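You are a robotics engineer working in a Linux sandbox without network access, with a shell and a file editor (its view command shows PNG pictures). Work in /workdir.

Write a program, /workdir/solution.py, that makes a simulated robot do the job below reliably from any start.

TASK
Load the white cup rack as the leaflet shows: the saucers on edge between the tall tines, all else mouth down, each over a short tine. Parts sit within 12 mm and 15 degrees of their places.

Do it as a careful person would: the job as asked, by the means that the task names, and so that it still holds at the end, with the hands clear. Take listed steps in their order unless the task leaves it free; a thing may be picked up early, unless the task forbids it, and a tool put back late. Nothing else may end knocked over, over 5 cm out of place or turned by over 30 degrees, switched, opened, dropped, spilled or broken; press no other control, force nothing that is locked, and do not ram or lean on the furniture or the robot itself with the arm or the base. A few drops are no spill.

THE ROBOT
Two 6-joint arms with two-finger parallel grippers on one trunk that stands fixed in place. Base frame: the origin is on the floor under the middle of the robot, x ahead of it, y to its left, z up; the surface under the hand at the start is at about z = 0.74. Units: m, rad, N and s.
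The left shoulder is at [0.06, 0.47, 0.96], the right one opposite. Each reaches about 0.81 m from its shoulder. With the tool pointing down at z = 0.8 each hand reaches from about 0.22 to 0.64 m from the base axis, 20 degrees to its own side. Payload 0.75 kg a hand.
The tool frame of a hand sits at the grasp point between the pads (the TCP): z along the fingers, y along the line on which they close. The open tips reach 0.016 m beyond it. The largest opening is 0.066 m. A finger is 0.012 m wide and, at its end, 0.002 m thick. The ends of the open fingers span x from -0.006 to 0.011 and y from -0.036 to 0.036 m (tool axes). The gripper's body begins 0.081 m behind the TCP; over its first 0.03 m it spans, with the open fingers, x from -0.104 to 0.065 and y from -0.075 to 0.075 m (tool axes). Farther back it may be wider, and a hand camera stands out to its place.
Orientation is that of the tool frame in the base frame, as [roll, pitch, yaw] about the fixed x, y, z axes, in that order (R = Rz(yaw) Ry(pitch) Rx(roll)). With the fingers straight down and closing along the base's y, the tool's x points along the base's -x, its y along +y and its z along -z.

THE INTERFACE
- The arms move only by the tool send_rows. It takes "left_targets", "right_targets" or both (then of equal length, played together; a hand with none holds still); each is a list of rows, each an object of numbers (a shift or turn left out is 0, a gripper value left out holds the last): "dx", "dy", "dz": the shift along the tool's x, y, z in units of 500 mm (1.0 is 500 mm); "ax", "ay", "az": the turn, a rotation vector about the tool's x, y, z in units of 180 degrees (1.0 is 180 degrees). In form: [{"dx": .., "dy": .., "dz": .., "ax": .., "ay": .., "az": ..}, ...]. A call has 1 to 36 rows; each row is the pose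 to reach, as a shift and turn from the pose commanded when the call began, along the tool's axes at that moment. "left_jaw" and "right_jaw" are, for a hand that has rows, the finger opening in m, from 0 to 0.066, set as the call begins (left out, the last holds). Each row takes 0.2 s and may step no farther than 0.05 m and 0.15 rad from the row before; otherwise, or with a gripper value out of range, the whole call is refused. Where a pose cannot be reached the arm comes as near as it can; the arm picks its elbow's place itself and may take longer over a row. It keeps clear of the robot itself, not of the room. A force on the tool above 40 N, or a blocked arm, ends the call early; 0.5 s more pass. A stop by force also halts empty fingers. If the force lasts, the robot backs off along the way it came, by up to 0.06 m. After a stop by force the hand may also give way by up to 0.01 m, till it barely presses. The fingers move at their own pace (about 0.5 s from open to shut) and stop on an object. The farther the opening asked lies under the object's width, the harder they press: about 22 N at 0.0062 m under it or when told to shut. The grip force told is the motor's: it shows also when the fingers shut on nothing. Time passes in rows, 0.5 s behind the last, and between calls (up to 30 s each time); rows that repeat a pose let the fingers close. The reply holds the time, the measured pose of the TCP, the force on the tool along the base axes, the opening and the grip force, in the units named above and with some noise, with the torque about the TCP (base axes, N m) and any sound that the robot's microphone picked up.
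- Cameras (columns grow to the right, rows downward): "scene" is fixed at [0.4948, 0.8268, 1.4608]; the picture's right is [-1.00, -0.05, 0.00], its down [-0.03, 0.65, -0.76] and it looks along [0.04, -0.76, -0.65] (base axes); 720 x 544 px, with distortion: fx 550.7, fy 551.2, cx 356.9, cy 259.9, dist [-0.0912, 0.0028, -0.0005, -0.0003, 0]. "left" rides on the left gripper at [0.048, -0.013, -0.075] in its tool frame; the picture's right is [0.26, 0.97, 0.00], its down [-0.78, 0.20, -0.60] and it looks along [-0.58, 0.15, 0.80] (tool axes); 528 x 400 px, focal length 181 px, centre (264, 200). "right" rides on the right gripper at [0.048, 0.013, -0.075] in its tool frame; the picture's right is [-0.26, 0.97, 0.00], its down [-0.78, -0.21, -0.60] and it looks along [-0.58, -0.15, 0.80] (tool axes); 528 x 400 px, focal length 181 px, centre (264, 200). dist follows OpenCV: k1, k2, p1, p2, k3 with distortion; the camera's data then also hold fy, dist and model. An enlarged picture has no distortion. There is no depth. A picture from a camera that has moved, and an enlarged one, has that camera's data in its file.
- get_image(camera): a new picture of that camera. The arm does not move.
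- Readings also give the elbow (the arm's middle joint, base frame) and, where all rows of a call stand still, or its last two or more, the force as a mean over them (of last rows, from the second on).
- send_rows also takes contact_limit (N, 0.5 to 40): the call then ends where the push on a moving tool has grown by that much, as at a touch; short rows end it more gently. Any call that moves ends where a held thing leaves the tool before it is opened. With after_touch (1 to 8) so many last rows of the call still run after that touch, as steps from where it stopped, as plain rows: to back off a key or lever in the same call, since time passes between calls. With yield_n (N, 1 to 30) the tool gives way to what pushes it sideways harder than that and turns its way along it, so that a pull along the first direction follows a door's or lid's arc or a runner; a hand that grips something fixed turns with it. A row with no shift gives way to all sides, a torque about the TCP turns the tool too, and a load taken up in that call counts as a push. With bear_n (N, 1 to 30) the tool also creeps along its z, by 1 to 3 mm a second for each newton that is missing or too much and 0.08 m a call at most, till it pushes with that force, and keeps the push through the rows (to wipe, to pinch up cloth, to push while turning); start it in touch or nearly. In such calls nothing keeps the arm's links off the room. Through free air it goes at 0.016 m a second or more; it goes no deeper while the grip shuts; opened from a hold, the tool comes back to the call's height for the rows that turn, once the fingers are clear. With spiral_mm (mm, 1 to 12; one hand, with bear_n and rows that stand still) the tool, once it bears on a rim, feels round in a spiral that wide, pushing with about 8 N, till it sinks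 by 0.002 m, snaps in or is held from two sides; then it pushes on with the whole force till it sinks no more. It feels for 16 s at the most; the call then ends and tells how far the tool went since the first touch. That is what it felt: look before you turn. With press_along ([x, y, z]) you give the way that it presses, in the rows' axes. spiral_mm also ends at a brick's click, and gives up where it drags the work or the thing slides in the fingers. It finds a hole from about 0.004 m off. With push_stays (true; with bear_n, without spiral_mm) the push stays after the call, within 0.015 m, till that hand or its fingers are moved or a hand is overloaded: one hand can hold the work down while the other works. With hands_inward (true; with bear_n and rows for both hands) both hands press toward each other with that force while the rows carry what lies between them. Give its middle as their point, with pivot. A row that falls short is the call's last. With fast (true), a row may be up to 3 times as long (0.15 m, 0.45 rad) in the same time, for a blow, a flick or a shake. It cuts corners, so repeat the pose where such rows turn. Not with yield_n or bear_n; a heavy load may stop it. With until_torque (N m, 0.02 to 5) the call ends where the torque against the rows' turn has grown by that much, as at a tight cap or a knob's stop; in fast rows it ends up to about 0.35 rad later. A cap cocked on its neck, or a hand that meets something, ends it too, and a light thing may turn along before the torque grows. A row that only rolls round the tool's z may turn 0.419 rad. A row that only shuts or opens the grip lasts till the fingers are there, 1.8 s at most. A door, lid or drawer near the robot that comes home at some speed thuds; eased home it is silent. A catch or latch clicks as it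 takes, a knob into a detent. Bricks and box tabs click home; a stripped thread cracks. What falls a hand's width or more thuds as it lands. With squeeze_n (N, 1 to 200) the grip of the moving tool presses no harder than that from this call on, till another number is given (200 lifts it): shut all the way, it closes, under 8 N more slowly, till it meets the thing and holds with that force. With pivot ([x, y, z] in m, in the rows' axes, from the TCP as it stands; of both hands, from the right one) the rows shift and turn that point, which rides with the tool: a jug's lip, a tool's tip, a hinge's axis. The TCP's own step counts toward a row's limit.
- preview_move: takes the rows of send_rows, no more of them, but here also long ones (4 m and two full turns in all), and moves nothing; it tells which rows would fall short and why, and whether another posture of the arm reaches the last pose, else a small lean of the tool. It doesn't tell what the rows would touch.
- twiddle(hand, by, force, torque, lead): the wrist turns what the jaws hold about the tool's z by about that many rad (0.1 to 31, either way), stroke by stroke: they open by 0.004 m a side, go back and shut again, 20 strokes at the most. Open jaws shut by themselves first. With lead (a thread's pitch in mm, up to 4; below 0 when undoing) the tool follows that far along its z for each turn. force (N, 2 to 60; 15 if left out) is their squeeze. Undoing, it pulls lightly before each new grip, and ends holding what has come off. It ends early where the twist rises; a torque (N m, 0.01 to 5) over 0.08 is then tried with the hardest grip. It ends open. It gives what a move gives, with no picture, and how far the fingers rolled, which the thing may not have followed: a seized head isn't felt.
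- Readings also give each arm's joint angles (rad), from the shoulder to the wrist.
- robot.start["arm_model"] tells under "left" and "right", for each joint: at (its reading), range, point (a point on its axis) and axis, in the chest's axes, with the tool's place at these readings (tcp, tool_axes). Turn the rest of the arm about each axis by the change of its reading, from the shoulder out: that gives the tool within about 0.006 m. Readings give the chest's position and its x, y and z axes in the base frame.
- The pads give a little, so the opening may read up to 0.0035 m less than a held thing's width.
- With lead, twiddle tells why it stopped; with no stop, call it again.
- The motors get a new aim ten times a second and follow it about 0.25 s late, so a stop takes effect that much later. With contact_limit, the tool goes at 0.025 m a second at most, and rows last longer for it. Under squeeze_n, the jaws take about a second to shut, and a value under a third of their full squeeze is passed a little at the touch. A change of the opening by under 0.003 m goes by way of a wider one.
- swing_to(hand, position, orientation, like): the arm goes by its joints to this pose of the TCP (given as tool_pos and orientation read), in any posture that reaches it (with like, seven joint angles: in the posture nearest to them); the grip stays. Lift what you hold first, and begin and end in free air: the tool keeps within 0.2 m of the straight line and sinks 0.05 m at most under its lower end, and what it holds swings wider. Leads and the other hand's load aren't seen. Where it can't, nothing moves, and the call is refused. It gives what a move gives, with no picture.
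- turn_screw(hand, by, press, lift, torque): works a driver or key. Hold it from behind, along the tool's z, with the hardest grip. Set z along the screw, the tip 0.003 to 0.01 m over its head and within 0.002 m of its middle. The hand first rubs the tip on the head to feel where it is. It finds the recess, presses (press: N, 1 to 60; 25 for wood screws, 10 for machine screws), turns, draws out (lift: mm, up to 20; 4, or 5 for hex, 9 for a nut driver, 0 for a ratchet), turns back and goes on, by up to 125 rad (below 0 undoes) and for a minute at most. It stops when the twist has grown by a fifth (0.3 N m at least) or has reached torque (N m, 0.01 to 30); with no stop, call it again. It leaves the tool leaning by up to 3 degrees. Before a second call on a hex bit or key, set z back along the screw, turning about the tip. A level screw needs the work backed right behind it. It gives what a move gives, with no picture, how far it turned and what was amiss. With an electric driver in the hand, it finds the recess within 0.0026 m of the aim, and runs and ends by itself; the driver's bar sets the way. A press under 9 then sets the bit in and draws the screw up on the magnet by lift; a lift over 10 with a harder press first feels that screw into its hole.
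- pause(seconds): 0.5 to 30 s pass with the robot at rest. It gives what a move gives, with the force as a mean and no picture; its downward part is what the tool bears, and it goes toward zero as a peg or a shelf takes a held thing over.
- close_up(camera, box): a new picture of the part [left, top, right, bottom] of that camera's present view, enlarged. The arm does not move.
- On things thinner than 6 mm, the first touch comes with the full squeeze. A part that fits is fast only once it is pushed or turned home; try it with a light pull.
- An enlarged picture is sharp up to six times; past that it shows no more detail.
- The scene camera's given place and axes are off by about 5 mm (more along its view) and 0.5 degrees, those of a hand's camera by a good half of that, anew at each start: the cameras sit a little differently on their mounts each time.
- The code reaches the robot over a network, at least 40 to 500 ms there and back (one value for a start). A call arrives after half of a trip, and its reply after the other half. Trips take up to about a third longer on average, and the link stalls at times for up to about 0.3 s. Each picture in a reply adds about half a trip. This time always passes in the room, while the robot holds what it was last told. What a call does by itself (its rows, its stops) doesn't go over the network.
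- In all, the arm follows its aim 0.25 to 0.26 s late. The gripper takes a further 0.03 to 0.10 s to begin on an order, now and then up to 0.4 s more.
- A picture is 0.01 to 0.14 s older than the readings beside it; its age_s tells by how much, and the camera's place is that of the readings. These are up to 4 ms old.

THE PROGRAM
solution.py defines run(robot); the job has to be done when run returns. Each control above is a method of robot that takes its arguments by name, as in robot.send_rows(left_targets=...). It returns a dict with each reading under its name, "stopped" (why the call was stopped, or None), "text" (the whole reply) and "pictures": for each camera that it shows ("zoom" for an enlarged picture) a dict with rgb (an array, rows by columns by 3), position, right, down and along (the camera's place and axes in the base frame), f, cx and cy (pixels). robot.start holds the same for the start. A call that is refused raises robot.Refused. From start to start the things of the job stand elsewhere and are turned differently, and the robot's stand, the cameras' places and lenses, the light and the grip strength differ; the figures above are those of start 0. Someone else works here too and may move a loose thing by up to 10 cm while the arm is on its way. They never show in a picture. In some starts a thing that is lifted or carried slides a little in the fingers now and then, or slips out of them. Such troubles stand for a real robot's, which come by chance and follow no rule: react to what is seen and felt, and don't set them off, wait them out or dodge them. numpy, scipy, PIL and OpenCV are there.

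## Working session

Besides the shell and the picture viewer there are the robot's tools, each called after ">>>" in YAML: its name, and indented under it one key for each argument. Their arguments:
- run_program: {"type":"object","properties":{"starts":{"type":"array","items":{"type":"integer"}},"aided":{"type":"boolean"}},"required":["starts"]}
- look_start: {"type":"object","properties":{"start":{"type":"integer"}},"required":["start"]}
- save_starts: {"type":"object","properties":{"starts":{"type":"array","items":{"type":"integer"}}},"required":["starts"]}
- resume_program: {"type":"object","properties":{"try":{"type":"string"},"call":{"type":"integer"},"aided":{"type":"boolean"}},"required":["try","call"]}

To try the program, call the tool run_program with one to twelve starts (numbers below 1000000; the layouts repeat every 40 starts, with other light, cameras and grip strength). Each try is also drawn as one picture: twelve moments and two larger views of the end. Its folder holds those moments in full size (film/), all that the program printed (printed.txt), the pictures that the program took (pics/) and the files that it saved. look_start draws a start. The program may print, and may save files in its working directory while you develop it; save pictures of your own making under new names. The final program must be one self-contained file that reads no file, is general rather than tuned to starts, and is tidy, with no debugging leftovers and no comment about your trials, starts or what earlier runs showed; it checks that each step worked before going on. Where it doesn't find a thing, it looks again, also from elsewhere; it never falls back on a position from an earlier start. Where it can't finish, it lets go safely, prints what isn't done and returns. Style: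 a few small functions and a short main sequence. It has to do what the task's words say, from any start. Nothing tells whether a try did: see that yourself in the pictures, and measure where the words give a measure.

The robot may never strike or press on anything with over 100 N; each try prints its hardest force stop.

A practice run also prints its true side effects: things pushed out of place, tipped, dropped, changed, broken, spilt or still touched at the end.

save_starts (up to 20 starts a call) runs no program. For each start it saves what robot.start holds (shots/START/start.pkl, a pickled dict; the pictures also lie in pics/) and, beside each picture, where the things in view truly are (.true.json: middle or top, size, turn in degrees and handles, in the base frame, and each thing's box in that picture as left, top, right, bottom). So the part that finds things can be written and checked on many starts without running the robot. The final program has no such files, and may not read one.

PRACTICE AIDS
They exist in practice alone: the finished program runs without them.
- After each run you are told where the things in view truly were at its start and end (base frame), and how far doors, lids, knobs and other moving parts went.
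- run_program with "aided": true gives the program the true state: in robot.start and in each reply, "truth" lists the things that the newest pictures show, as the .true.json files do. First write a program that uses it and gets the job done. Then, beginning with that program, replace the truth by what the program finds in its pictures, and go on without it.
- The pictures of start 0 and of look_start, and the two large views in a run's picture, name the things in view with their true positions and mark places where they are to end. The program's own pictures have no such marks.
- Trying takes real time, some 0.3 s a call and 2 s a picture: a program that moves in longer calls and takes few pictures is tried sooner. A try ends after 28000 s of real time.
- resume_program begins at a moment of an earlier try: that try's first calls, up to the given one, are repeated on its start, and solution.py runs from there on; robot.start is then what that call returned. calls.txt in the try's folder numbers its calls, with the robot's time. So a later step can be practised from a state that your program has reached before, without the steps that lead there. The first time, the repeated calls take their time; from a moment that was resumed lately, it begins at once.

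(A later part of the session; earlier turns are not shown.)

```bash
cd /workdir && cat src/58_fit.py src/60_cell.py
```

```text
# ---------------------------------------------------------------- finding things by their outlines

def fitness(views, kind, poses, reach=0.003, unseen=0):
    """How well the pictures show a thing at each of these poses, from -1 to 1: the contrast across its outlines.

    The more of them is hidden, the nearer this comes to `unseen`."""
    votes = np.tanh(np.hstack([kind.votes(view, np.reshape(poses, (-1, 4, 4)), reach) for view in views]))
    doubt = 0.2 * len(views) * samples(reach)
    return (np.nansum(votes, 1) + doubt * unseen) / (np.isfinite(votes).sum(1) + doubt)


def apart(poses, other):
    """How far poses of a round thing are from another one; a centimetre or 15 degrees count as 1."""
    return length(poses[..., :3, 3] - other[:3, 3]) / 0.01 + angle(poses[..., :3, 2], other[:3, 2]) / 0.26


def refine(views, kind, guess, shift, spin, axes=np.eye(3), stay=0):
    """The pose near a guess that suits the pictures best, sought so far along and about the given axes.

    Each step `apart` from the guess has to gain `stay`."""
    def poses(steps):
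        return pose(turn(steps[:, 3:] * spin @ axes.T) @ guess[:3, :3], guess[:3, 3] + steps[:, :3] * shift @ axes.T)

    def cost(steps, reach):
        return stay * apart(poses(steps), guess) - fitness(views, kind, poses(steps), reach)

    return poses(descend(cost, np.geomspace(np.clip(0.6 * np.max(shift), 0.003, 0.012), 0.0007, 10).clip(0.0015)))[0]


def peaks(poses, scores, count, gap):
    """The best of some poses, no two of them nearer to each other than a gap."""
    for _ in range(count):
        best = poses[scores.argmax()]
        scores = np.where(apart(poses, best) < gap, -9, scores)
        yield best


def in_hand(views, kind, tool, grip):
    """The pose of a thing in a tool's fingers; it may have slid and swung since it sat as `grip` tells."""
    slides, swings = grid(*[np.linspace(-0.028, 0.028, 15)] * 2) @ [X, Z], spun(Y, np.linspace(-0.6, 0.6, 11))
    guess, rough = tool @ kind.seated(grip), tool @ kind.seated(pairs(moved(PAD + slides), swings @ moved(-PAD) @ grip))
    starts = [guess, *peaks(rough, fitness(views, kind, rough, FINE) - 0.02 * apart(rough, guess), 3, 1)]
    ends = np.array([refine(views, kind, start, [0.004, 0.002, 0.004], [0.03, 0.08, 0.03], tool[:3, :3], 0.02)
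                     for start in starts] + [refine(views, kind, guess, 0.008, 0.12)])
    return ends[np.argmax(fitness(views, kind, ends, 0.002) - 0.02 * apart(ends, guess))]


def at_rest(views, kind, spot):
    """The thing that stands or lies at a spot, in the way that suits the pictures best."""
    near, found = moved(spot + grid(*[np.linspace(-1, 1, 5) * kind.step] * 2, [0])), []
    for guesses, spin, likely in kind.rests:
        rough = pairs(near, kind.set_down(guesses))
        scores = fitness(views, kind, rough, 0.006)
        if scores.max() > 0.25 or not found:
            where = refine(views, kind, rough[scores.argmax()], [0.007, 0.007, 0.004], spin)
            found.append((fitness(views, kind, where)[0] + likely, where))
    where = refine(views, kind, max(found, key=lambda each: each[0])[1], 0.004, 0.15, stay=0.05)
    return Thing(kind, where, fitness(views, kind, where)[0])


def detect(views, kind, spots):
    """Things of a kind that rest at or between these spots of a surface."""
    rough = pairs(moved(spots), kind.set_down(np.array([each[0] for each, _, _ in kind.rests[:4]])))
    scores = np.hstack([fitness(views, kind, part, 0.009) for part in np.array_split(rough, len(rough) // 3000 + 1)])
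    things = []
    while scores.max() > 0.3 and len(things) < 9:
        spot = spots[scores.argmax() * len(spots) // len(rough)]
        things.append(at_rest(views, kind, spot))
        for middle in (spot, things[-1].middle):
            scores[length(rough[:, :2, 3] - middle[:2]) < 0.033] = -1
    return [thing for thing in things if thing.seen > kind.seen
            and max(view.shows(apply(thing.pose, kind.hull)).mean() for view in views) > 0.6]


def find_leaflet(views, rack):
    spots = grid(np.arange(0.18, 0.45, 0.02), np.arange(-0.3, 0.3, 0.02), [-0.008])
    rough = rack @ pairs(moved(spots), spun(Z, np.linspace(-0.6, 0.6, 9)))
    views = [view for view in views if view.holds(view.project(apply(rack, [0.33, 0, 0.1])))]
    return refine(views, Leaflet, rough[fitness(views, Leaflet, rough, 0.02).argmax()], [0.02, 0.02, 0], 0.1 * Z)

# ---------------------------------------------------------------- the room, and moving and looking in it

ROOMY = 0.035  # more room than this is of no use
WALL = -0.63  # the wall on the right, in the mat's frame
BENCH = np.array([0.185, 0.835])  # the front and the top of the robot's own stand
RAISE = np.array([0, -0.14, 0, 0, 0, 0])  # lifts the hand at the shoulder
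PEGS = np.vstack([segment([x, y, -0.06], [x, y, 0.021], 0.004) for x in (-0.0235, 0.0235) for y in (-0.012, 0.012)]
                 + [box([x - 0.007, -0.035, -0.06], [x + 0.007, 0.035, -0.047], 0.006) for x in (-0.042, 0.042)])


class Cell:
    """What is known about the arms, the rack and the things. The mat's frame lies where the rack stood at first."""

    def __init__(self, arms):
        self.arms, self.things, self.fallen, self.tried = arms, [], [], np.zeros((0, 3))
        self.random, self.unrest = np.random.default_rng(0), 0
        self.rack, views = calibrate(arms)
        self.mat, self.level = self.rack, self.rack[2, 3] - 0.003  # between the mat and the bare table
        self.leaflet = find_leaflet(views, self.mat)
        self.fixed = apply(self.leaflet, Leaflet.surface)

    def other(self, arm):
        return self.arms[arm is self.arms[0]]

    def nearer(self, point):
        return min(self.arms, key=lambda arm: length(point - arm.shoulder))

    def loose(self, kind):
        return [thing for thing in self.things if thing.kind is kind and not thing.loaded]

    def tries(self, thing):
        """How often a hand has set out for a thing at that spot."""
        return (length(self.tried - thing.middle) < 0.03).sum()

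    def whim(self, count=None):
        """Random costs that grow from attempt to attempt, so that what has failed is not just done again."""
        return self.unrest * self.random.random(count)

    def room(self, *without):
        """A function that tells how far sets of points keep from everything but these arms and things."""
        things = [apply(thing.pose, thing.kind.surface) for thing in self.things if thing not in without]
        things += [thing.middle + PEGS for thing in self.loose(SAUCER)]
        arms = [arm.points(arm.joints, arm.width, arm.load) for arm in self.arms if arm not in without]
        tree = cKDTree(np.vstack([self.fixed, apply(self.rack, RACK)] + things + arms), balanced_tree=False)
        level = min([self.level] + [thing.underside - 0.003 for thing in self.things if thing in without])
        return lambda points: np.min([tree.query(points, distance_upper_bound=ROOMY)[0].clip(0, ROOMY),
                                      points[..., 2] - level, points[..., 1] - self.mat[1, 3] - WALL,
                                      (points[..., ::2] - BENCH).max(-1)], (0, -1))

    def detours(self, arm, start, goal):
        """Postures that a move may pass through: first ever higher ones, then any."""
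        for a, b in sorted(product(range(3), range(3)), key=sum):
            yield start + a * RAISE, goal + b * RAISE
        yield start + RAISE, *(np.r_[q[0], -0.1, 1.3, q[3:]] for q in (start, goal)), goal + RAISE
        yield start + RAISE, arm.solve(resting(arm)), goal + RAISE
        for spread in np.linspace(0.1, 0.5, 300):
            yield self.random.normal([start + RAISE, goal + RAISE], spread).clip(*arm.limits.T)

    def travel(self, arm, tool, jaw=None):
        """Move to a pose by the joints, on the way that keeps clearest of everything."""
        room, start, goal, ways = self.room(arm), arm.joints, arm.solve(tool), []
        for count, via in enumerate(self.detours(arm, start, goal)):
            path = joint_path(start, *via, goal)
            free = room(arm.points(np.vstack([start, path]), max(arm.width, jaw or 0), arm.load)[:, ::3])
            if free.min() > min(free[0], free[-1], 0.015) - 0.003:
                ways.append((shortfall(free[1:-1], ROOMY).sum() + 0.01 * len(path), path))
            if ways and (count > 30 or free[2:-2].min(initial=1) > ROOMY - 0.005):
                return arm.swing(*min(ways, key=lambda way: way[0])[1], jaw=jaw)
        raise Trouble(f"the {arm.side} arm has no free way")

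    def rest(self, arm):
        if length(arm.miss(resting(arm))) > 0.02 or arm.astray:
            self.travel(arm, resting(arm), None if arm.load else OPEN)
        if arm.astray:
            arm.confirm_aim()

    def look(self, arm, point, radius):
        """An enlarged picture of what lies round a point; what the other hand may cover is marked."""
        view, other = arm.look(point + radius * np.vstack([np.eye(3), -np.eye(3)])), self.other(arm)
        return view.without([apply(other.pose, part) for part in gripper(other.width)])

    def gaze(self, arm, point, distance, cost):
        """Bring a camera to where it sees a point; `cost` judges the directions from the point to the camera."""
        tools = gazes(arm, point, distance * np.array([1, 1.2, 1.5]), (3, 15, 30, 45, 60, 75, 88))
        postures, eyes = arm.solve(tools), apply(tools, arm.mount[:3, 3]) - point
        costs = cost(unit(eyes)) + 2 * length(eyes) / distance + 0.2 * np.abs(postures - arm.joints).sum(1)
        room = self.room(arm)
        for best in np.argsort(costs + self.whim(len(costs)))[:600]:
            if room(arm.points(postures[best], OPEN)[::3]) > 0.03:
                return self.travel(arm, tools[best], OPEN)
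        raise Trouble(f"the {arm.side} camera finds no place to look from")

    def look_twice(self, spot, radius):
        """Two pictures of a spot, one from above and one from a little aside."""
        arm = self.nearer(spot)
        self.rest(self.other(arm))
        self.gaze(arm, spot, 0.15 + radius, lambda way: 3 * np.abs(angle(way, Z) - 0.35))
        first = self.look(arm, spot, radius)
        before = first.eye - spot
        self.gaze(arm, spot, 0.15 + radius, lambda way: 4 * np.abs(angle(way, before) - 0.6) + 2 * angle(way, Z))
        return [first, self.look(arm, spot, radius)]

    def rack_views(self, free):
        """Pictures of the rack: from where the hands are, then from one place after another with a free hand."""
        yield from (arm.look() for arm in (free, self.other(free)))
        for toward in self.random.normal([-0.4, 0.4 * free.sign, 1], 0.3, (5, 3)):
            self.gaze(free, self.rack[:3, 3], 0.33, lambda way: 5 * angle(way, toward))
            yield free.look()

    def watch_rack(self, free):
        """Make sure that the rack has stayed; it is taken to stand elsewhere once two pictures agree on that."""
        height, elsewhere = self.rack[2, 3], []
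        for view in self.rack_views(free):
            (near, staying), (camera, agreed) = fit_rack(view, inverse(self.rack) @ view.pose), lock_rack(view)
            if staying > max(180, 0.85 * agreed) and alike(rack_in(view, near, height), self.rack):
                return
            elsewhere += [rack_in(view, camera, height)] if agreed > 250 else []
            if any(alike(elsewhere[-1], other) for other in elsewhere[:-1]):
                for thing in self.things:
                    thing.pose = elsewhere[-1] @ inverse(self.rack) @ thing.pose if thing.loaded else thing.pose
                self.rack = elsewhere[-1]
                raise Trouble("the rack has been moved")

    def ground(self, spots, radius, step):
        """Points round some spots, on the table or on the rack's floor."""
        area = grid(*(np.arange(each.min() - radius, each.max() + radius, step) for each in spots.T[:2]), [self.level])
        area = area[(length(area[:, None, :2] - spots[:, :2]).min(1) < radius) & (area[:, 1] > self.mat[1, 3] + WALL)]
        return area + np.outer((np.abs(apply(inverse(self.rack), area)) < RACK.max(0)).all(1), 0.011 * Z)

    def scan(self, spots, radius, kinds):
        """Look at spots and bring the list of loose things round them up to date; gives the pictures."""
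        views = [view for spot in spots for view in self.look_twice(spot, radius)]
        for kind in kinds:
            for thing in self.loose(kind):
                if fitness(views, kind, thing.pose, 0.006, unseen=1) < 0.3:
                    self.things.remove(thing)
            for thing in detect(views, kind, self.ground(spots, radius, kind.step)):
                self.note(thing)
            extra = sum(thing.kind is kind for thing in self.things) - len(kind.places)
            for thing in sorted(self.loose(kind), key=lambda each: each.seen - 0.05 * self.tries(each))[:max(extra, 0)]:
                self.things.remove(thing)
        return views

    def note(self, thing):
        """Add a thing that was seen, unless it is a picture on the leaflet or a worse sight of a known one."""
        ahead, aside, _ = apply(inverse(self.leaflet), thing.middle)
        same = [other for other in self.things if length(other.middle - thing.middle) < 0.032]
        if (ahead < 0 or abs(aside) > 0.21) and all(thing.seen > min(other.seen, thing.kind.seen + 0.08)
                                                    and not other.loaded for other in same):
            self.things = [other for other in self.things if other not in same] + [thing]
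            thing.loaded = any(sits_at(thing, place) for place in self.rack @ thing.kind.places)

    def take_away(self, thing):
        """A thing has been lifted; the stand's pegs stay where a saucer was."""
        self.things.remove(thing)
        if thing.kind is SAUCER and apply(inverse(self.rack), thing.middle)[1] > RACK[:, 1].max():
            self.fixed = np.vstack([self.fixed, thing.middle + PEGS])

    def filled(self, place):
        """Whether a thing has been seen at a place, given in the rack's frame."""
        return any(thing.loaded and sits_at(thing, self.rack @ place) for thing in self.things)


def sits_at(thing, place):
    return length(thing.middle - place[:3, 3]) < 0.01 and angle(thing.pose[:3, 2], place[:3, 2]) < 0.22
```

```bash
cd /workdir && cat src/70_plan.py src/80_moves.py src/90_main.py
```

```text
# ---------------------------------------------------------------- choosing grips

ABOVE = 0.09  # from how high a hand comes down to a thing, and how high it lifts it
CLEAR = 0.025  # how far it then goes along its fingers
AWAY = 0.075  # from how far a hand comes to the other's load
HANDOVER = 2  # what it costs to change hands
SPINS = spun(Z, circle(24))
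ATTITUDES = pairs(pairs(spun(Z, circle(12)), spun(Y, np.radians([90, 110, 135, 160]))), spun(Z, circle(12)))


def strain(arm, tools):
    """What it costs an arm to come down to these tool poses and to rise from them; 99 and more if it cannot."""
    ease = arm.ease(tools, backed(tools, CLEAR), shifted(tools, ABOVE * Z))
    return np.where(ease > 0.02, 5 * shortfall(ease, 0.25), 99 - ease)


def stances(arm, room, poses, grips, costs, opening, slack=0.3):
    """The ways to come down to a thing at one of these poses with one of these grips, up to `slack` above the cheapest.

    Gives their costs, their tool poses and their grips' indices, the best first."""
    tools, found = pairs(pairs(poses, SPINS), grips), []
    postures, costs = arm.solve(tools), np.broadcast_to(costs, (len(poses), len(SPINS), len(grips))).ravel()
    costs = (costs + strain(arm, tools) + angle(tools[:, :3, 2], -Z) ** 2 + 0.1 * np.abs(postures[:, 5])
             + 8 * shortfall(1 - np.abs(tools[:, 2, 1]), 0.8))
    order = np.argsort(costs)[:min((costs < 99).sum(), 600)]
    for batch in (order[first:first + 30] for first in range(0, len(order), 30)):
        if found and costs[batch[0]] > min(found)[0] + slack:
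            break
        points = arm.points(postures[batch], opening)
        free = np.min([room(points), room(points[:, ::2] + 0.02 * Z),
                       room(points[:, 1::2] - CLEAR * tools[batch, None, :3, 2])], 0)
        found += [(costs[i] + 12 * shortfall(each, 0.013), i) for i, each in zip(batch, free) if each > 0.003]
    return [(cost, tools[i], i % len(grips)) for cost, i in sorted(found) if cost <= min(found)[0] + slack]


def by_the_tips(arm, room, thing, roll, opening):
    """The best way to take a beaker in a cramped spot, and its cost: askew, near an end or with the very fingertips."""
    axis, (ahead, aside, _) = thing.pose[:3, 2], thing.middle - arm.shoulder

    def tools(steps):
        heading, tilt, twist, height, depth, _ = (steps * [0.6, 0.5, 0.7, 0.025, 0.012, 0]).T
        turned = spun(Z, np.arctan2(aside, ahead) + heading) @ spun(Y, 2.5 + tilt) @ spun(Z, roll + twist)
        return shifted(turned, thing.middle + np.outer(height, axis)) @ moved(-PAD - np.outer(depth, Z))

    def cost(steps, _=None):
        tool = tools(steps)
        pad, hand = apply(inverse(thing.pose) @ tool, PAD), np.vstack(gripper(opening, 0.006))
        poor = np.array([length(pad[:, :2]) / 0.01, tool[:, :3, 1] @ axis / 0.27,
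                         (np.abs(pad[:, 2]) - thing.kind.height / 2 + 0.016).clip(0) / 0.011])
        costs = np.minimum(strain(arm, tool), 12 - 200 * arm.ease(tool).clip(max=0.02)) + (poor ** 2 + poor ** 8).sum(0)
        free = np.zeros((len(tool), len(hand)))
        free[costs < 30] = room(apply(tool[costs < 30], hand)[..., None, :])
        return costs + 15 * shortfall(free.min(1), 0.013) + shortfall(free, 0.006).sum(1).clip(0, 40) ** 0.5 * 8

    best = descend(cost, range(16), 150)
    return cost(best)[0], tools(best)[0]


def pick_stance(cell, thing, onward):
    """The best way to pick a thing up, or None: its cost, the tool's pose and the fingers' opening."""
    kind, arm, room = thing.kind, cell.nearer(thing.middle), cell.room(*cell.arms, thing)
    ways = stances(arm, room, thing.pose[None], kind.grips, onward[arm], kind.opening, 0.3 + cell.unrest)
    cramped = not ways or ways[0][0] > onward[arm][ways[0][2]] + 6
    ways = [(cost, tool, kind.opening) for cost, tool, _ in ways]
    for roll in circle(2) if cramped and kind is not SAUCER else []:
        cost, tool = by_the_tips(arm, room, thing, roll, kind.release + 0.004)
        ways += [(cost + onward[arm].min() + HANDOVER, tool, kind.release + 0.004)] * int(cost < 16)
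    return min(ways, key=lambda way: way[0] + cell.whim(), default=None)


def place_stances(cell, arm, kind, place, grips, costs, slack=0.3):
    """The ways to bring a thing to a place with one of these grips; the less askew, the better."""
    poses = shifted(spun(Z, kind.leeway) @ pose(place[:3, :3]), place[:3, 3])
    costs = 20 * np.abs(kind.leeway)[:, None, None] + costs
    return stances(arm, cell.room(*cell.arms), poses, grips, costs, kind.release, slack)


def put_stances(cell, arm, place):
    return place_stances(cell, arm, arm.load.kind, place, inverse(arm.load.grip)[None], 0)


def passing(kind, held, grips):
    """What it costs to pass a thing from a grip to each of these: the less room between the hands, the more."""
    hand = np.vstack(gripper(kind.opening) + gripper(kind.release - 0.012)[:2])
    tree = cKDTree(apply(held, hand), balanced_tree=False)
    free = tree.query(apply(grips, hand[::2]), distance_upper_bound=0.015)[0].min(1).clip(0, 0.015)
    return np.where(free > 0.004, HANDOVER + 6 * shortfall(free, 0.015), np.inf)


@cache
def passings(kind):
    """The least cost of passing a thing from each of its grips to each other one."""
    grips = kind.grips[::2]
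    costs = [passing(kind, held, pairs(SPINS[:13:2], grips)).reshape(-1, len(grips)).min(0) for held in grips]
    return np.kron(costs, np.ones((2, 2)))


def route(cell, kind, place):
    """For each arm and grip, the least cost of bringing a thing held so to a place, from hand to hand if need be."""
    costs = {arm: np.full(len(kind.grips), np.inf) for arm in cell.arms}
    for arm in cell.arms:
        for cost, _, index in place_stances(cell, arm, kind, place, kind.grips, kind.grip_costs, 3)[::-1]:
            costs[arm][index] = cost
    for arm in 3 * cell.arms:
        costs[arm] = np.minimum(costs[arm], kind.grip_costs + (passings(kind) + costs[cell.other(arm)]).min(1))
    return costs


def next_grips(cell, holder, place, onward):
    """The grips with which the other hand should take a thing, and their costs; none if the holder should put it."""
    kind, grips = holder.load.kind, pairs(SPINS[::2], holder.load.kind.grips)
    costs = passing(kind, inverse(holder.load.grip), grips) + np.tile(onward[cell.other(holder)], len(SPINS) // 2)
    direct = put_stances(cell, holder, place)
    if direct and direct[0][0] < costs.min():
        return []
    if costs.min() == np.inf:
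        raise Trouble(f"there is no way to bring the {kind.name} to its place")
    return [(costs[i], grips[i]) for i in np.argsort(costs)[:60] if costs[i] < costs.min() + 2]


def meeting_poses(cell):
    """Tool poses low over the rack, in which a hand may offer a thing."""
    spots = apply(cell.rack, grid((-0.08, -0.02, 0.04), (-0.12, -0.06, 0, 0.06, 0.12), (0.15, 0.19, 0.24)))
    return pairs(moved(spots), ATTITUDES)


def meeting(cell, holder, tools, options, spare):
    """The best of these poses of the holder and of these grips of the taker, or None.

    The hands keep `spare` metres from everything else, and their joints keep off their limits accordingly."""
    thing, taker = holder.load, cell.other(holder)
    ease = holder.ease(tools, backed(tools, AWAY))
    tools, ease = tools[ease > 4 * spare], ease[ease > 4 * spare]
    if not len(tools) or not options:
        return None
    costs = (2 * shortfall(ease, 0.35) + 0.2 * np.abs(holder.solve(tools) - holder.joints).sum(1)
             + 8 * length(tools[:, :3, 3] - apply(cell.rack, [-0.03, 0, 0.05])))
    takes = pairs(tools @ thing.grip, [grip for _, grip in options])
    ease = taker.ease(takes, backed(takes, AWAY))
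    costs = (np.add.outer(costs, [cost for cost, _ in options]).ravel() + 2 * shortfall(ease, 0.35)
             + 0.1 * np.abs(taker.solve(takes)[:, 3:] - [0, 1, 0]).sum(1) + 99 * (ease < 4 * spare))
    room = cell.room(*cell.arms)
    for best in np.argsort(costs + cell.whim(len(costs)))[:min(1500, (costs < 99).sum())]:
        tool, take = tools[best // len(options)], takes[best]
        if all(room(arm.points(arm.solve(np.array([each, backed(each, AWAY)])), OPEN, arm.load)[:, ::3]).min() > spare
               for arm, each in ((holder, tool), (taker, take))):
            return tool, options[best % len(options)][1]
    return None

# ---------------------------------------------------------------- picking, handing over and putting

def approach(arm, *tools, within=0.002):
    arm.line(*tools)
    if not arm.settle(tools[-1], within):
        raise Trouble(f"something is in the {arm.side} hand's way")


def short_of(thing, grip):
    """The tool's pose on its way to a grip when the fingertips are a centimetre short of the thing."""
    return backed(thing.pose @ grip, 0.026 - apply(inverse(grip), thing.kind.hull)[:, 2].min())


def over(thing, grip):
    """The tool's pose on its way down to a grip when the fingertips are a centimetre above the thing."""
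    near, top = backed(thing.pose @ grip, CLEAR), apply(thing.pose, thing.kind.hull)[:, 2].max()
    return shifted(near, max(0, top + 0.01 - apply(near, 0.016 * Z)[2]) * Z)


def holds(arm, kind):
    return kind.narrowest < arm.width < kind.release


def check_hold(arm):
    if not holds(arm, arm.load.kind):
        raise Trouble(f"the {arm.load.kind.name} has left the {arm.side} hand")


def close_on(arm, thing):
    """Shut the fingers on a thing and make sure by their opening that they have it as planned."""
    arm.jaw(0, 6)
    grip = thing.kind.seated(inverse(arm.pose) @ thing.pose)
    if not thing.kind.well_held(arm.width, grip):
        raise Trouble(f"the {arm.side} hand did not get a good hold of the {thing.kind.name}")
    arm.load, thing.grip = thing, grip


def check_grip(cell, holder):
    """See how a thing sits in the fingers: with the hand's own camera and, till it is clear, from side after side."""
    thing, other, (_, closing, fingers) = holder.load, cell.other(holder), holder.pose[:3, :3].T
    middle, views = apply(holder.pose, thing.grip[:3, 3]), []

    def cost(way):
        return (5 * (0.7 - np.abs(way @ closing)).clip(0) + 4 * (angle(way, fingers) - 2).clip(0)
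                + 3 * np.abs(angle(way, Z) - 1.2) + sum(8 * shortfall(angle(way, view.eye - middle), 1.2)
                                                        for view in views[1:]))

    for _ in range(3):
        cell.gaze(other, middle, 0.22, cost)
        check_hold(holder)
        views += [cell.look(arm, middle, thing.kind.radius + 0.04) for arm in [holder, other][bool(views):]]
        thing.pose = in_hand(views, thing.kind, holder.pose, thing.grip)
        if fitness(views, thing.kind, thing.pose) > 0.37 + 0.05 * apart(thing.pose, holder.pose @ thing.grip):
            break
    thing.grip = inverse(holder.pose) @ thing.pose
    return views


def pick(cell, thing, onward):
    """Look closely at a thing and lift it."""
    kind, cell.tried = thing.kind, np.vstack([cell.tried, thing.middle])
    views = cell.scan(thing.middle[None], 0.11, [kind, *NEIGHBOURS.get(kind, [])])
    thing = min(cell.loose(kind), key=lambda each: length(each.middle - thing.middle) - 0.1 * each.seen, default=None)
    if thing is None or fitness(views, kind, thing.pose) < kind.seen:
        raise Trouble(f"the {kind.name} is not where it was")
    way, arm = pick_stance(cell, thing, onward), cell.nearer(thing.middle)
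    if not way:
        raise Trouble(f"the {kind.name} cannot be reached")
    grip = inverse(thing.pose) @ way[1]
    cell.rest(cell.other(arm))
    cell.travel(arm, shifted(over(thing, grip), 0.03 * Z), way[2])
    for _ in range(3):
        approach(arm, over(thing, grip), within=0.004)
        view, before = cell.look(arm, thing.middle, kind.radius + 0.035), thing.middle
        thing.pose = refine(views + [view] if kind is SAUCER else [view], kind, thing.pose,
                            [0.006, 0.006, 0.003 * (kind is SAUCER)], 0.1 * Z, stay=0.03)
        if fitness([view], kind, thing.pose, unseen=0.5) < 0.27:
            raise Trouble(f"the {kind.name} has been moved")
        if length(thing.middle - before) < 0.003:
            break
    approach(arm, backed(thing.pose @ grip, CLEAR), thing.pose @ grip)
    close_on(arm, thing)
    cell.take_away(thing)
    arm.line(shifted(arm.pose, ABOVE * Z))
    check_hold(arm)


def hand_over(cell, holder, place, onward):
    """Offer a thing to the other hand, which takes it unless it has slid so that it has to be offered anew."""
    thing, taker, options = holder.load, cell.other(holder), next_grips(cell, holder, place, onward)
    offer = (meeting(cell, holder, meeting_poses(cell), options[:12], 0.025)
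             or meeting(cell, holder, meeting_poses(cell), options[::3], 0.018))
    if not offer:
        raise Trouble("the hands cannot meet")
    cell.rest(taker)
    cell.travel(holder, offer[0])
    check_grip(cell, holder)
    offer = meeting(cell, holder, holder.pose[None], next_grips(cell, holder, place, onward), 0.012)
    if offer:
        grip, way_out = offer[1], backed(short_of(thing, inverse(thing.grip)), 0.02)
        cell.travel(taker, backed(short_of(thing, grip), 0.025), thing.kind.opening)
        approach(taker, short_of(thing, grip), within=0.003)
        approach(taker, thing.pose @ grip)
        close_on(taker, thing)
        holder.load = None
        holder.jaw(thing.kind.opening)
        holder.line(way_out)
        cell.rest(holder)


def let_go(cell, arm):
    """Open the fingers a little and take them out of the way."""
    thing, tool = arm.load, arm.pose
    arm.load, thing.pose = None, tool @ thing.grip
    cell.things.append(thing)
    arm.jaw(min(arm.width + 0.013, OPEN))
    arm.line(backed(tool, CLEAR), shifted(backed(tool, CLEAR), 0.055 * Z))


def verify(cell, views, thing, place):
    """Note where the pictures show a thing that should be at a place, and tell whether it is."""
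    views = [view.without([apply(other.pose, other.kind.hull) for other in cell.things if other is not thing
                           and length(other.middle - view.eye) < length(thing.middle - view.eye)]) for view in views]
    ends = np.array([refine(views, thing.kind, place, *size, stay=0.05) for size in ((0.004, 0.06), (0.016, 0.25))])
    seen = fitness(views, thing.kind, ends, unseen=0.2)
    thing.pose, thing.seen = ends[np.argmax(seen - 0.05 * apart(ends, place))], seen.max()
    thing.loaded = sits_at(thing, place) and thing.seen > 0.8 * thing.kind.seen
    return thing.loaded


def confirm(cell, views, thing, place):
    """Whether a thing is at a place, by these pictures or else by new ones."""
    return verify(cell, views, thing, place) or verify(cell, cell.look_twice(place[:3, 3], 0.09), thing, place)


def put(cell, arm, place):
    """Lower the thing in a hand to a place and let go, unless it has slid so that it has to change hands again."""
    thing, kind = arm.load, arm.load.kind
    cell.rest(cell.other(arm))
    cell.travel(arm, shifted(put_stances(cell, arm, place)[0][1], ABOVE * Z))
    check_grip(cell, arm)
    tools = [tool for _, tool, _ in put_stances(cell, arm, place)]
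    turns = [length(turn_of(tool[:3, :3] @ arm.pose[:3, :3].T)) for tool in tools]
    if min(turns, default=1) < 0.3:
        cell.watch_rack(cell.other(arm))
        for shift in kind.way_in:
            approach(arm, shifted(tools[np.argmin(turns)], shift), within=[0.0015, 0.0015, 0.003])
        cell.watch_rack(cell.other(arm))
        let_go(cell, arm)
        if not confirm(cell, [cell.look(each, thing.middle, kind.radius + 0.04) for each in cell.arms], thing, place):
            raise Trouble(f"the {kind.name} is not at its place")


def set_aside(cell, arm):
    """Set the thing in a hand down on a free bit of the mat."""
    thing, kind = arm.load, arm.load.kind
    spots = apply(cell.mat, grid((-0.12, -0.04, 0.04, 0.12), arm.sign * np.array([0.27, 0.33, 0.39]), [0.002]))
    poses, room = pairs(moved(spots), kind.set_down(np.array([each[0] for each, _, _ in kind.rests]))), cell.room(arm)
    poses = poses[room(apply(shifted(poses, 0.02 * Z), kind.surface)) > 0.012]
    ways = len(poses) and stances(arm, cell.room(*cell.arms), poses, inverse(thing.grip)[None], 0, kind.release)
    if not ways:
        raise Trouble(f"there is no room to set the {kind.name} down")
    cell.travel(arm, shifted(ways[0][1], ABOVE * Z))
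    approach(arm, ways[0][1])
    let_go(cell, arm)

# ---------------------------------------------------------------- the job

USUAL = {SAUCER: [(0.09, 0.33)], CUP: [(-0.07, 0.33)],  # where to look first, in the mat's frame
         GLASS: [(-0.06, -0.4), (0.16, -0.42), (0.2, -0.2)], EGG_CUP: [(-0.08, -0.33)]}
EVERYWHERE = grid((-0.07, 0.15), (0.45, 0.22, 0, -0.22, -0.45))


def survey(cell, kind):
    """Look for loose things of a kind: where they usually are and where one fell, else all over the table."""
    def scan(spots):
        cell.scan(apply(cell.mat, np.c_[spots, [0.03] * len(spots)]), 0.18, [kind, *NEIGHBOURS.get(kind, [])])

    scan(USUAL[kind])
    if cell.fallen:
        scan(cell.fallen)
    for spot in EVERYWHERE:
        if not cell.loose(kind):
            scan([spot])
    if not cell.loose(kind):
        raise Trouble(f"no {kind.name} is to be seen")


def recover(cell):
    """After a trouble: forget loads that are gone, and bring the hands back into free air."""
    for arm in cell.arms:
        arm.jaw(0 if arm.load else min(arm.width + 0.012, OPEN))
        if arm.load and not holds(arm, arm.load.kind):
            arm.load, cell.fallen = None, [apply(inverse(cell.mat), arm.pose[:3, 3])[:2]]
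    for arm in sorted(cell.arms, key=lambda arm: arm.load is not None):
        room = cell.room(arm)
        ways = [between(arm.pose, out, 0.02, 1) for out in (shifted(arm.pose, 0.07 * Z), backed(arm.pose, 0.07))]
        ways = [way for way in ways if arm.ease(*way) > -0.1]
        if ways and room(arm.points(arm.joints, arm.width, arm.load)) < 0.02:
            arm.line(max(ways, key=lambda way: room(arm.points(arm.solve(way), arm.width, arm.load)).sum())[-1])
        if not arm.load:
            cell.rest(arm)
        elif arm.astray:
            arm.confirm_aim()


def next_thing(cell, kind, onward):
    """The loose thing that is seen best and costs least; one behind the rack goes while a hand still gets across."""
    def cost(thing):
        way, (ahead, aside, _) = pick_stance(cell, thing, onward), apply(inverse(cell.rack), thing.middle)
        if not way:
            return 99 + cell.tries(thing)
        return ((0 if ahead > 0.14 and abs(aside) < 0.2 else way[0] + 5) + 2 * cell.tries(thing)
                + 30 * shortfall(thing.seen, kind.seen + 0.2))
    return min(cell.loose(kind), key=cost)


def advance(cell, kind, place):
    """Take the next step toward having a thing of a kind at a place."""
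    holder, onward = next((arm for arm in cell.arms if arm.load), None), route(cell, kind, place)
    if not holder and not cell.loose(kind):
        survey(cell, kind)
    elif not holder:
        pick(cell, next_thing(cell, kind, onward), onward)
    elif holder.load.kind is not kind:
        set_aside(cell, holder)
    elif next_grips(cell, holder, place, onward):
        hand_over(cell, holder, place, onward)
    else:
        put(cell, holder, place)


def load(cell, kind, place):
    """Bring a thing of a kind to a place in the rack, in several attempts if need be."""
    for attempt in range(10):
        cell.unrest = 0.3 * attempt
        try:
            if attempt:
                recover(cell)
            if attempt and not any(arm.load for arm in cell.arms):
                survey(cell, kind)
            for _ in range(9):
                if cell.filled(place):
                    return
                advance(cell, kind, cell.rack @ place)
        except Trouble as trouble:
            print(trouble)


def inspect(cell):
    """Look whether all that was put into the rack is still at its place."""
    for kind in KINDS:
        places = cell.rack @ kind.places
        views = cell.look_twice(places[:, :3, 3].mean(0), 0.12)
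        for thing, place in product(cell.things, places):
            if thing.loaded and sits_at(thing, place):
                confirm(cell, views, thing, place)


def missing(cell):
    return [(kind, place) for kind in KINDS for place in kind.places if not cell.filled(place)]


def clear_hands(cell):
    recover(cell)
    for arm in cell.arms:
        if arm.load:
            set_aside(cell, arm)
        cell.rest(arm)


def run(robot):
    try:
        cell = Cell(both_arms(robot))
    except Trouble as trouble:
        return print(f"not done: the rack is not loaded, as {trouble}")
    for _ in range(2):
        for kind, place in missing(cell):
            load(cell, kind, place)
        try:
            clear_hands(cell)
            inspect(cell)
            clear_hands(cell)
        except Trouble as trouble:
            print(trouble)
        if not missing(cell):
            break
    for kind, _ in missing(cell):
        print(f"not done: a place for one {kind.name} is not filled")
```

```bash
cd /workdir; echo ------; cat dev/rec.py; echo ------; cat dev/t86.py; echo ------; cat dev/t85.py; echo -----; cat dev/sub.py; cat dev/mk.sh; cat dev/full.py; cat dev/e14.py
```

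```text
------

# ---- development recorder
import builtins, io, pickle, time, traceback, resource
T0 = time.time()
np.set_printoptions(precision=4, suppress=True, linewidth=200)
OUT = io.StringIO(); LOG = []; KEEP = dict(snap={}, fits=[]); R = [None]
def print(*a): builtins.print('%4d' % (R[0].n if R[0] else 0), *a, file=OUT)
def diff(A, B): return np.r_[(B[:3, 3] - A[:3, 3]) * 1000, np.degrees(turn_of(B[:3, :3] @ A[:3, :3].T))].round(1)
class Rec:
    def __init__(s, robot): s.r, s.start, s.Refused, s.n, s.truth, s.t = robot, robot.start, robot.Refused, 0, robot.start.get('truth'), 0; R[0] = s
    def __getattr__(s, name):
        def call(**kw):
            out = getattr(s.r, name)(**kw); s.n += 1
            s.truth = out.get('truth'); s.t = out.get('t', s.t)
            snd = [l for l in out['text'].split('\n') if any(w in l.lower() for w in ('sound', 'thud', 'heard', 'left the', 'slip'))]
            if snd: print('   TEXT', str(snd)[:200])
            LOG.append((name, {k: v for k, v in kw.items() if 'targets' not in k}, {k: v for k, v in out.items() if k != 'pictures'})); return out
        return call
def recorded(main):
    def run(robot):
        try: main(Rec(robot))
        except Exception: print(traceback.format_exc())
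        print('end t %.0f cpu %.0f rss %.0f wall %.0f' % (R[0].t, time.process_time(), resource.getrusage(0).ru_maxrss / 1024, time.time() - T0))
        open('out.txt', 'w').write(OUT.getvalue())
        pickle.dump(dict(log=LOG, start=robot.start, keep=KEEP), open('log.pkl', 'wb'))
    return run
def mm(v): return (np.asarray(v) * 1000).round(1)
def deg(a): return int(round(np.degrees(a)))
def truth_near(kind, point):
    c = [t for t in R[0].truth or [] if t['name'].endswith(kind.name)]
    if not c or 'fix' not in KEEP: return None
    t = min(c, key=lambda t: length(apply(KEEP['fix'], t['centre']) - point))
    return dict(t, at=apply(KEEP['fix'], t['centre']))
def vs_truth(kind, P, tool=None):
    t = truth_near(kind, P[:3, 3])
    if t is None: return 'no truth'
    d = t['at'] - P[:3, 3]
    return 'true-est %s%s tilt true %d est %d yaw %d' % (mm(d if tool is None else d @ tool[:3, :3]), '' if tool is None else '(tool)', t['tilt'], deg(angle(P[:3, 2], Z)), t['yaw'])
def grip_text(thing):
    g = inverse(thing.grip); p = apply(g, PAD)
    if thing.kind is SAUCER: return 'r%.0f z%.1f slant %d lean %d' % (1000 * length(p[:2]), 1000 * p[2], deg(angle(g[:3, 2] * [1, 1, 0], -p * [1, 1, 0])), deg(np.arcsin(g[2, 2])))
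    return 'phi %d h %.0f off %.1f' % (deg(angle(g[:3, 2], -Z)), 1000 * p[2], 1000 * length(p[:2]))
def wrap(owner, name, before=None, after=None):
    f = owner[name] if isinstance(owner, dict) else getattr(owner, name)
    def g(*a, **k):
        memo = None
        try: memo = before(*a, **k) if before else None
        except Exception: print('RECBUG', traceback.format_exc()[-300:])
        r = f(*a, **k)
        try: after and after(r, memo, *a)
        except Exception: print('RECBUG', traceback.format_exc()[-300:])
        return r
    owner.__setitem__(name, g) if isinstance(owner, dict) else setattr(owner, name, g)
G = globals()
def snapshot(cell):
    KEEP['snap'][R[0].n] = dict(arms=[{k: np.copy(getattr(a, k)) for k in ('offset', 'mount', 'told_mount', 'aim', 'way', 'trim', 'wish', 'astray')} for a in cell.arms],
        cell={k: v for k, v in vars(cell).items() if k not in ('arms', 'things')}, fix=KEEP.get('fix'),
        things=[dict(vars(t), kind=KINDS.index(t.kind)) for t in cell.things], loads=[a.load and dict(vars(a.load), kind=KINDS.index(a.load.kind)) for a in cell.arms])
def restore(robot, run, n):
    D = pickle.load(open('/workdir/runs/%s/log.pkl' % run, 'rb')); now = robot.start; S = D['keep']['snap'][n]
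    robot.start = D['start']; cell = Cell.__new__(Cell); cell.arms = both_arms(robot); robot.n = n
    def thing(d): t = Thing.__new__(Thing); vars(t).update(d, kind=KINDS[d['kind']]); return t
    for a, d, l in zip(cell.arms, S['arms'], S['loads']): vars(a).update(d); a.read(now); a.load = l and thing(l)
    vars(cell).update(S['cell']); cell.things = [thing(d) for d in S['things']]; KEEP['fix'] = S['fix']; CELL[0] = cell; KEEP.update(rack=cell.rack, cal=D['keep']['cal'])
    return cell
def after_cell(r, m, cell, arms):
    sau = [t['centre'] for t in R[0].start.get('truth') or [] if 'saucer' in t['name']]
    KEEP.update(rack=cell.rack, cal={a.side: (a.offset, a.mount, a.told_mount) for a in arms})
    if sau:
        KEEP['fix'] = cell.rack @ inverse(pose(np.eye(3), [sau[0][0] - .090, max(t[1] for t in sau) - .399, MAT]))
    print('rack', mm(cell.rack[:3, 3]), 'leaflet', mm(apply(inverse(cell.rack), cell.leaflet[:3, 3])), 't %.0f' % R[0].t); snapshot(cell)
wrap(Cell, '__init__', after=after_cell)
wrap(View, '__init__', after=lambda r, m, v, p: setattr(v, 'n', R[0].n))
def keep_fit(tag, views, kind, *poses):
    KEEP['fits'].append((R[0].n, tag, KINDS.index(kind) if kind in KINDS else -1, [(v.n, v.pose, v.focal, v.centre, np.packbits(v.hidden)) for v in views], poses))
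def after_scan(r, m, cell, spots, radius, kinds):
    print('scan', *['%s %s %.2f t%d;' % (t.kind.name[-5:], mm(apply(inverse(cell.rack), t.middle)).round(), t.seen, deg(angle(t.pose[:3, 2], Z))) for t in cell.loose(kinds[0])])
    keep_fit('scan', r, kinds[0], *[t.pose for t in cell.loose(kinds[0])])
wrap(Cell, 'scan', after=after_scan)
def before_load(cell, kind, place): snapshot(cell); print('==== load', kind.name, mm(place[:3, 3]), 't %.0f' % R[0].t)
wrap(G, 'load', before_load)
wrap(G, 'close_on', lambda arm, thing: print('  before closing', arm.side, vs_truth(thing.kind, thing.pose, arm.pose)),
     lambda r, m, arm, thing: print('  closed', arm.side, 'w %.1f' % (1000 * arm.width), grip_text(thing), 'tool tilt', deg(angle(arm.pose[:3, 2], -Z)), vs_truth(thing.kind, arm.pose @ thing.grip, arm.pose)))
def after_check(views, guess, cell, arm):
    t = arm.load; d = diff(inverse(arm.pose) @ guess, t.grip)
    print('  check', arm.side, 'w %.1f' % (1000 * arm.width), 'moved', d, grip_text(t), 'fit %.2f' % fitness(views, t.kind, t.pose)[0], vs_truth(t.kind, t.pose, arm.pose))
    keep_fit('check', views, t.kind, guess, t.pose)
wrap(G, 'check_grip', lambda cell, arm: arm.pose @ arm.load.grip, after_check)
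wrap(G, 'hand_over', lambda cell, *a: (snapshot(cell), print(' handover')))
wrap(G, 'put', lambda cell, *a: (snapshot(cell), print(' put')))
def after_refine(r, m, views, kind, guesses, *a):
    if sys._getframe(2).f_code.co_name == 'pick':
        print('  refined', diff(guesses, r), 'fit %.2f' % fitness(views, kind, r)[0], vs_truth(kind, r)); keep_fit(sys._getframe(2).f_code.co_name, views, kind, guesses, r)
import sys
def after_verify(r, m, cell, views, t, place):
    print('  verified' if t.loaded else '  NOT THERE', t.kind.name[-5:], diff(place, t.pose), 'fit %.2f' % t.seen, vs_truth(t.kind, t.pose)); keep_fit('verify', views, t.kind, place, t.pose)
wrap(G, 'verify', after=after_verify)
wrap(G, 'inspect', lambda cell: (snapshot(cell), print('==== inspect t %.0f' % R[0].t)))
wrap(G, 'let_go', lambda cell, arm: print('  letting go', vs_truth(arm.load.kind, arm.pose @ arm.load.grip)))
wrap(G, 'refine', after=after_refine)
def after_settle(r, first, arm, tool, *a):
    KEEP.setdefault('settle', []).append((R[0].n - first[0], first[1], diff(tool, arm.pose), arm.joints, arm.way))
    if length(diff(tool, arm.pose)[:3]) > 4.5: print('    approach missed', first[1][:3], diff(tool, arm.pose), 'force', arm.reply[arm.side + '_force'], 'q2 %.2f' % arm.joints[2])
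wrap(Arm, 'settle', lambda arm, tool, *a: (R[0].n, diff(tool, arm.pose)), after_settle)
KNOWN = []; CELL = [None]
def watch(out):
    cell = CELL[0]
    for t in out.get('truth') or []:
        p = np.array(t['centre'])
        if any(n == t['name'] and length(p - q) < 0.004 for n, q in KNOWN): continue
        if cell and any(a.load and length(a.pose[:3, 3] - p) < 0.08 or length(np.array(out.get(a.side + '_tool_pos', [9, 9, 9])) - p) < 0.08 and a.load for a in cell.arms): continue
        KNOWN.append((t['name'], p))
        if cell and 'fix' in KEEP:
            q = apply(KEEP['fix'], p)
            if min(length(apply(cell.rack, np.array(k.places)[:, :3, 3]) - q).min() for k in KINDS) > 0.008:
                print('   MOVED', t['name'], mm(apply(inverse(cell.rack), q)).round(), 'tilt', t['tilt'], 'tools at', [int(1000 * length(a.pose[:3, 3] - q)) for a in cell.arms])
wrap(Arm, 'read', after=lambda r, m, arm, reply: watch(reply))
wrap(G, 'survey', lambda cell, *a: CELL.__setitem__(0, cell))
_rv = Cell.rack_views
def rack_views(cell, free):
    for i, v in enumerate(_rv(cell, free)):
        keep_fit('rack', [v], None, cell.rack)
        if i:
            (a, n), (b, m) = fit_rack(v, inverse(cell.rack) @ v.pose), lock_rack(v)
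            print('   rack view', i, n, diff(cell.rack, v.pose @ inverse(a)), m, m and diff(cell.rack, v.pose @ inverse(b)))
        yield v
Cell.rack_views = rack_views
------
exec(open('/workdir/dev/lib.py').read())
import time
def wire_lines(view):
    lines = cv2.morphologyEx(view.rgb.min(2), cv2.MORPH_TOPHAT, np.ones((9, 9), np.uint8)).clip(0, 80).astype(np.float32)
    return (cv2.GaussianBlur(lines, (0, 0), 1.0) - 0.8 * cv2.GaussianBlur(lines, (0, 0), 5)) * ~view.hidden
TR=small(grid(np.arange(-8,9,2)/1000,np.arange(-22,23,2)/1000,[0],[0],[0],np.linspace(-.06,.06,9)))
def best(views,rack):
    pts=apply(rack@TR,WIRES[::2]); s=sum(np.nansum(sample(wire_lines(v),v.project(pts)),1) for v in views)
    return length(apply(TR[s.argmax()],MARKS)-MARKS).max(),s.max()
rng=np.random.default_rng(0); A=[];B=[];C=[]
for a in sys.argv[1:]:
    run='023_start'+a; D=data.log(run); rack=D['keep']['rack']; t0=time.process_time(); R=[]
    for f in [f for f in D['keep']['fits'] if f[1]=='rack']:
        k,P,fo,c,h=f[3][0]
        v=View.__new__(View); v.rgb=picture(run,k); v.pose=P; v.focal=fo; v.centre=c; v.hidden=np.unpackbits(h)[:v.rgb.shape[0]*v.rgb.shape[1]].reshape(v.rgb.shape[:2])>0
        d,s=best([v],rack); A.append(d); R.append('%.0f'%(1000*d))
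        m=moved(np.r_[unit(rng.normal(size=2))*rng.uniform(.02,.1),0]); B.append(best([v],rack@m)[0]); C.append(best([v],rack@m@spun(Z,rng.uniform(-.3,.3)))[0])
    print(a,*R,'cpu %.1f'%((time.process_time()-t0)/len(R)/3))
for lim in (.005,.006,.007): print(lim,*['%.2f'%(np.array(x)<lim).mean() for x in (A,B,C)])
------
"""margin between right and reversed in-hand fits of glasses"""
exec(open('/workdir/dev/lib.py').read())
M=[]
for label,D,n,views,kind,(guess,old),A in cases(sys.argv[1:],[GLASS],['check']):
    h=min((a for a in A.values() if a.width<.06),key=lambda a:length(a.pose[:3,3]-guess[:3,3]),default=None)
    if h is None: continue
    T=h.pose; g=inverse(T)@guess; f=pose(turn(np.pi*Y)@g[:3,:3],g[:3,3])
    P,Q=in_hand(views,kind,T,g),in_hand(views,kind,T,f); p,t=true_at(D,n,kind,P[:3,3])
    a,b=fitness(views,kind,np.array([P,Q])); M.append((a,b))
    if a-b<.08: print(label,len(views),'as is %.2f reversed %.2f'%(a,b),'tilt true',t['tilt'],'est',np.degrees(angle(np.array([P,Q])[:,:3,2],Z)).round(),'err',(1000*length(np.array([P,Q])[:,:3,3]-p)).round())
M=np.array(M); print(len(M),np.percentile(M[:,0]-M[:,1],[0,5,25,50]).round(2),np.percentile(M[:,1],[50,90,100]).round(2))
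-----
def sub(f,a,b,n=1):
    s=open('/workdir/src/'+f).read(); assert s.count(a)>=1,(f,a); assert n!=1 or s.count(a)==1,(f,a,s.count(a)); open('/workdir/src/'+f,'w').write(s.replace(a,b))
def cut(f,a,b,new):
    s=open('/workdir/src/'+f).read(); i=s.index(a); j=s.index(b,i) if b else len(s); open('/workdir/src/'+f,'w').write(s[:i]+new+s[j:])
#!/bin/bash
# usage: mk.sh experiment.py  -> solution.py = src modules + recorder + experiment
cd /workdir; cat src/[1-9]*.py dev/rec.py "$@" > solution.py; python3 -m py_compile solution.py && wc -l solution.py
run = recorded(run)
# practice only: drops at the lift, and a wrong belief about the rack's place
RNG = [None]; DROP = [None]; ONCE = []
def plan_drop(r, m, cell, thing):
    if RNG[0].random() < (0.45 if thing.kind is SAUCER else 0.3) and cell.tries(thing) < 2: DROP[0] = RNG[0].uniform(0.35, 1.0)
wrap(Cell, 'take_away', after=plan_drop)
_line = Arm.line
def line(arm, *goals):
    if DROP[0] and arm.load:
        share, DROP[0] = DROP[0], None
        _line(arm, shifted(arm.pose, share * ABOVE * Z)); arm.jaw(min(arm.width + 0.012, OPEN), 2); arm.jaw(0, 5)
        print('DROPPED from %.0f' % (1000 * share * ABOVE), 'w %.1f' % (1000 * arm.width), vs_truth(arm.load.kind, arm.pose @ arm.load.grip))
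    _line(arm, *goals)
Arm.line = line
def corrupt(cell, *a):
    if not ONCE:
        ONCE.append(1); size = RNG[0].choice([0.2, 1])
        cell.rack = cell.rack @ pose(turn(size * RNG[0].uniform(-0.25, 0.25) * Z), size * 0.07 * np.r_[unit(RNG[0].normal(size=2)), 0]); print('CORRUPT', diff(cell.mat, cell.rack))
wrap(G, 'route', corrupt)
wrap(Cell, 'watch_rack', lambda cell, free: length(diff(cell.mat, cell.rack)) > 0 and print('   belief', diff(cell.mat, cell.rack)))
_run = recorded(run)
def run(robot):
    RNG[0] = np.random.default_rng(int(abs(robot.start['left_tool_pos'][0] * 1e4 + robot.start['right_tool_pos'][1] * 1e6))); _run(robot)
```

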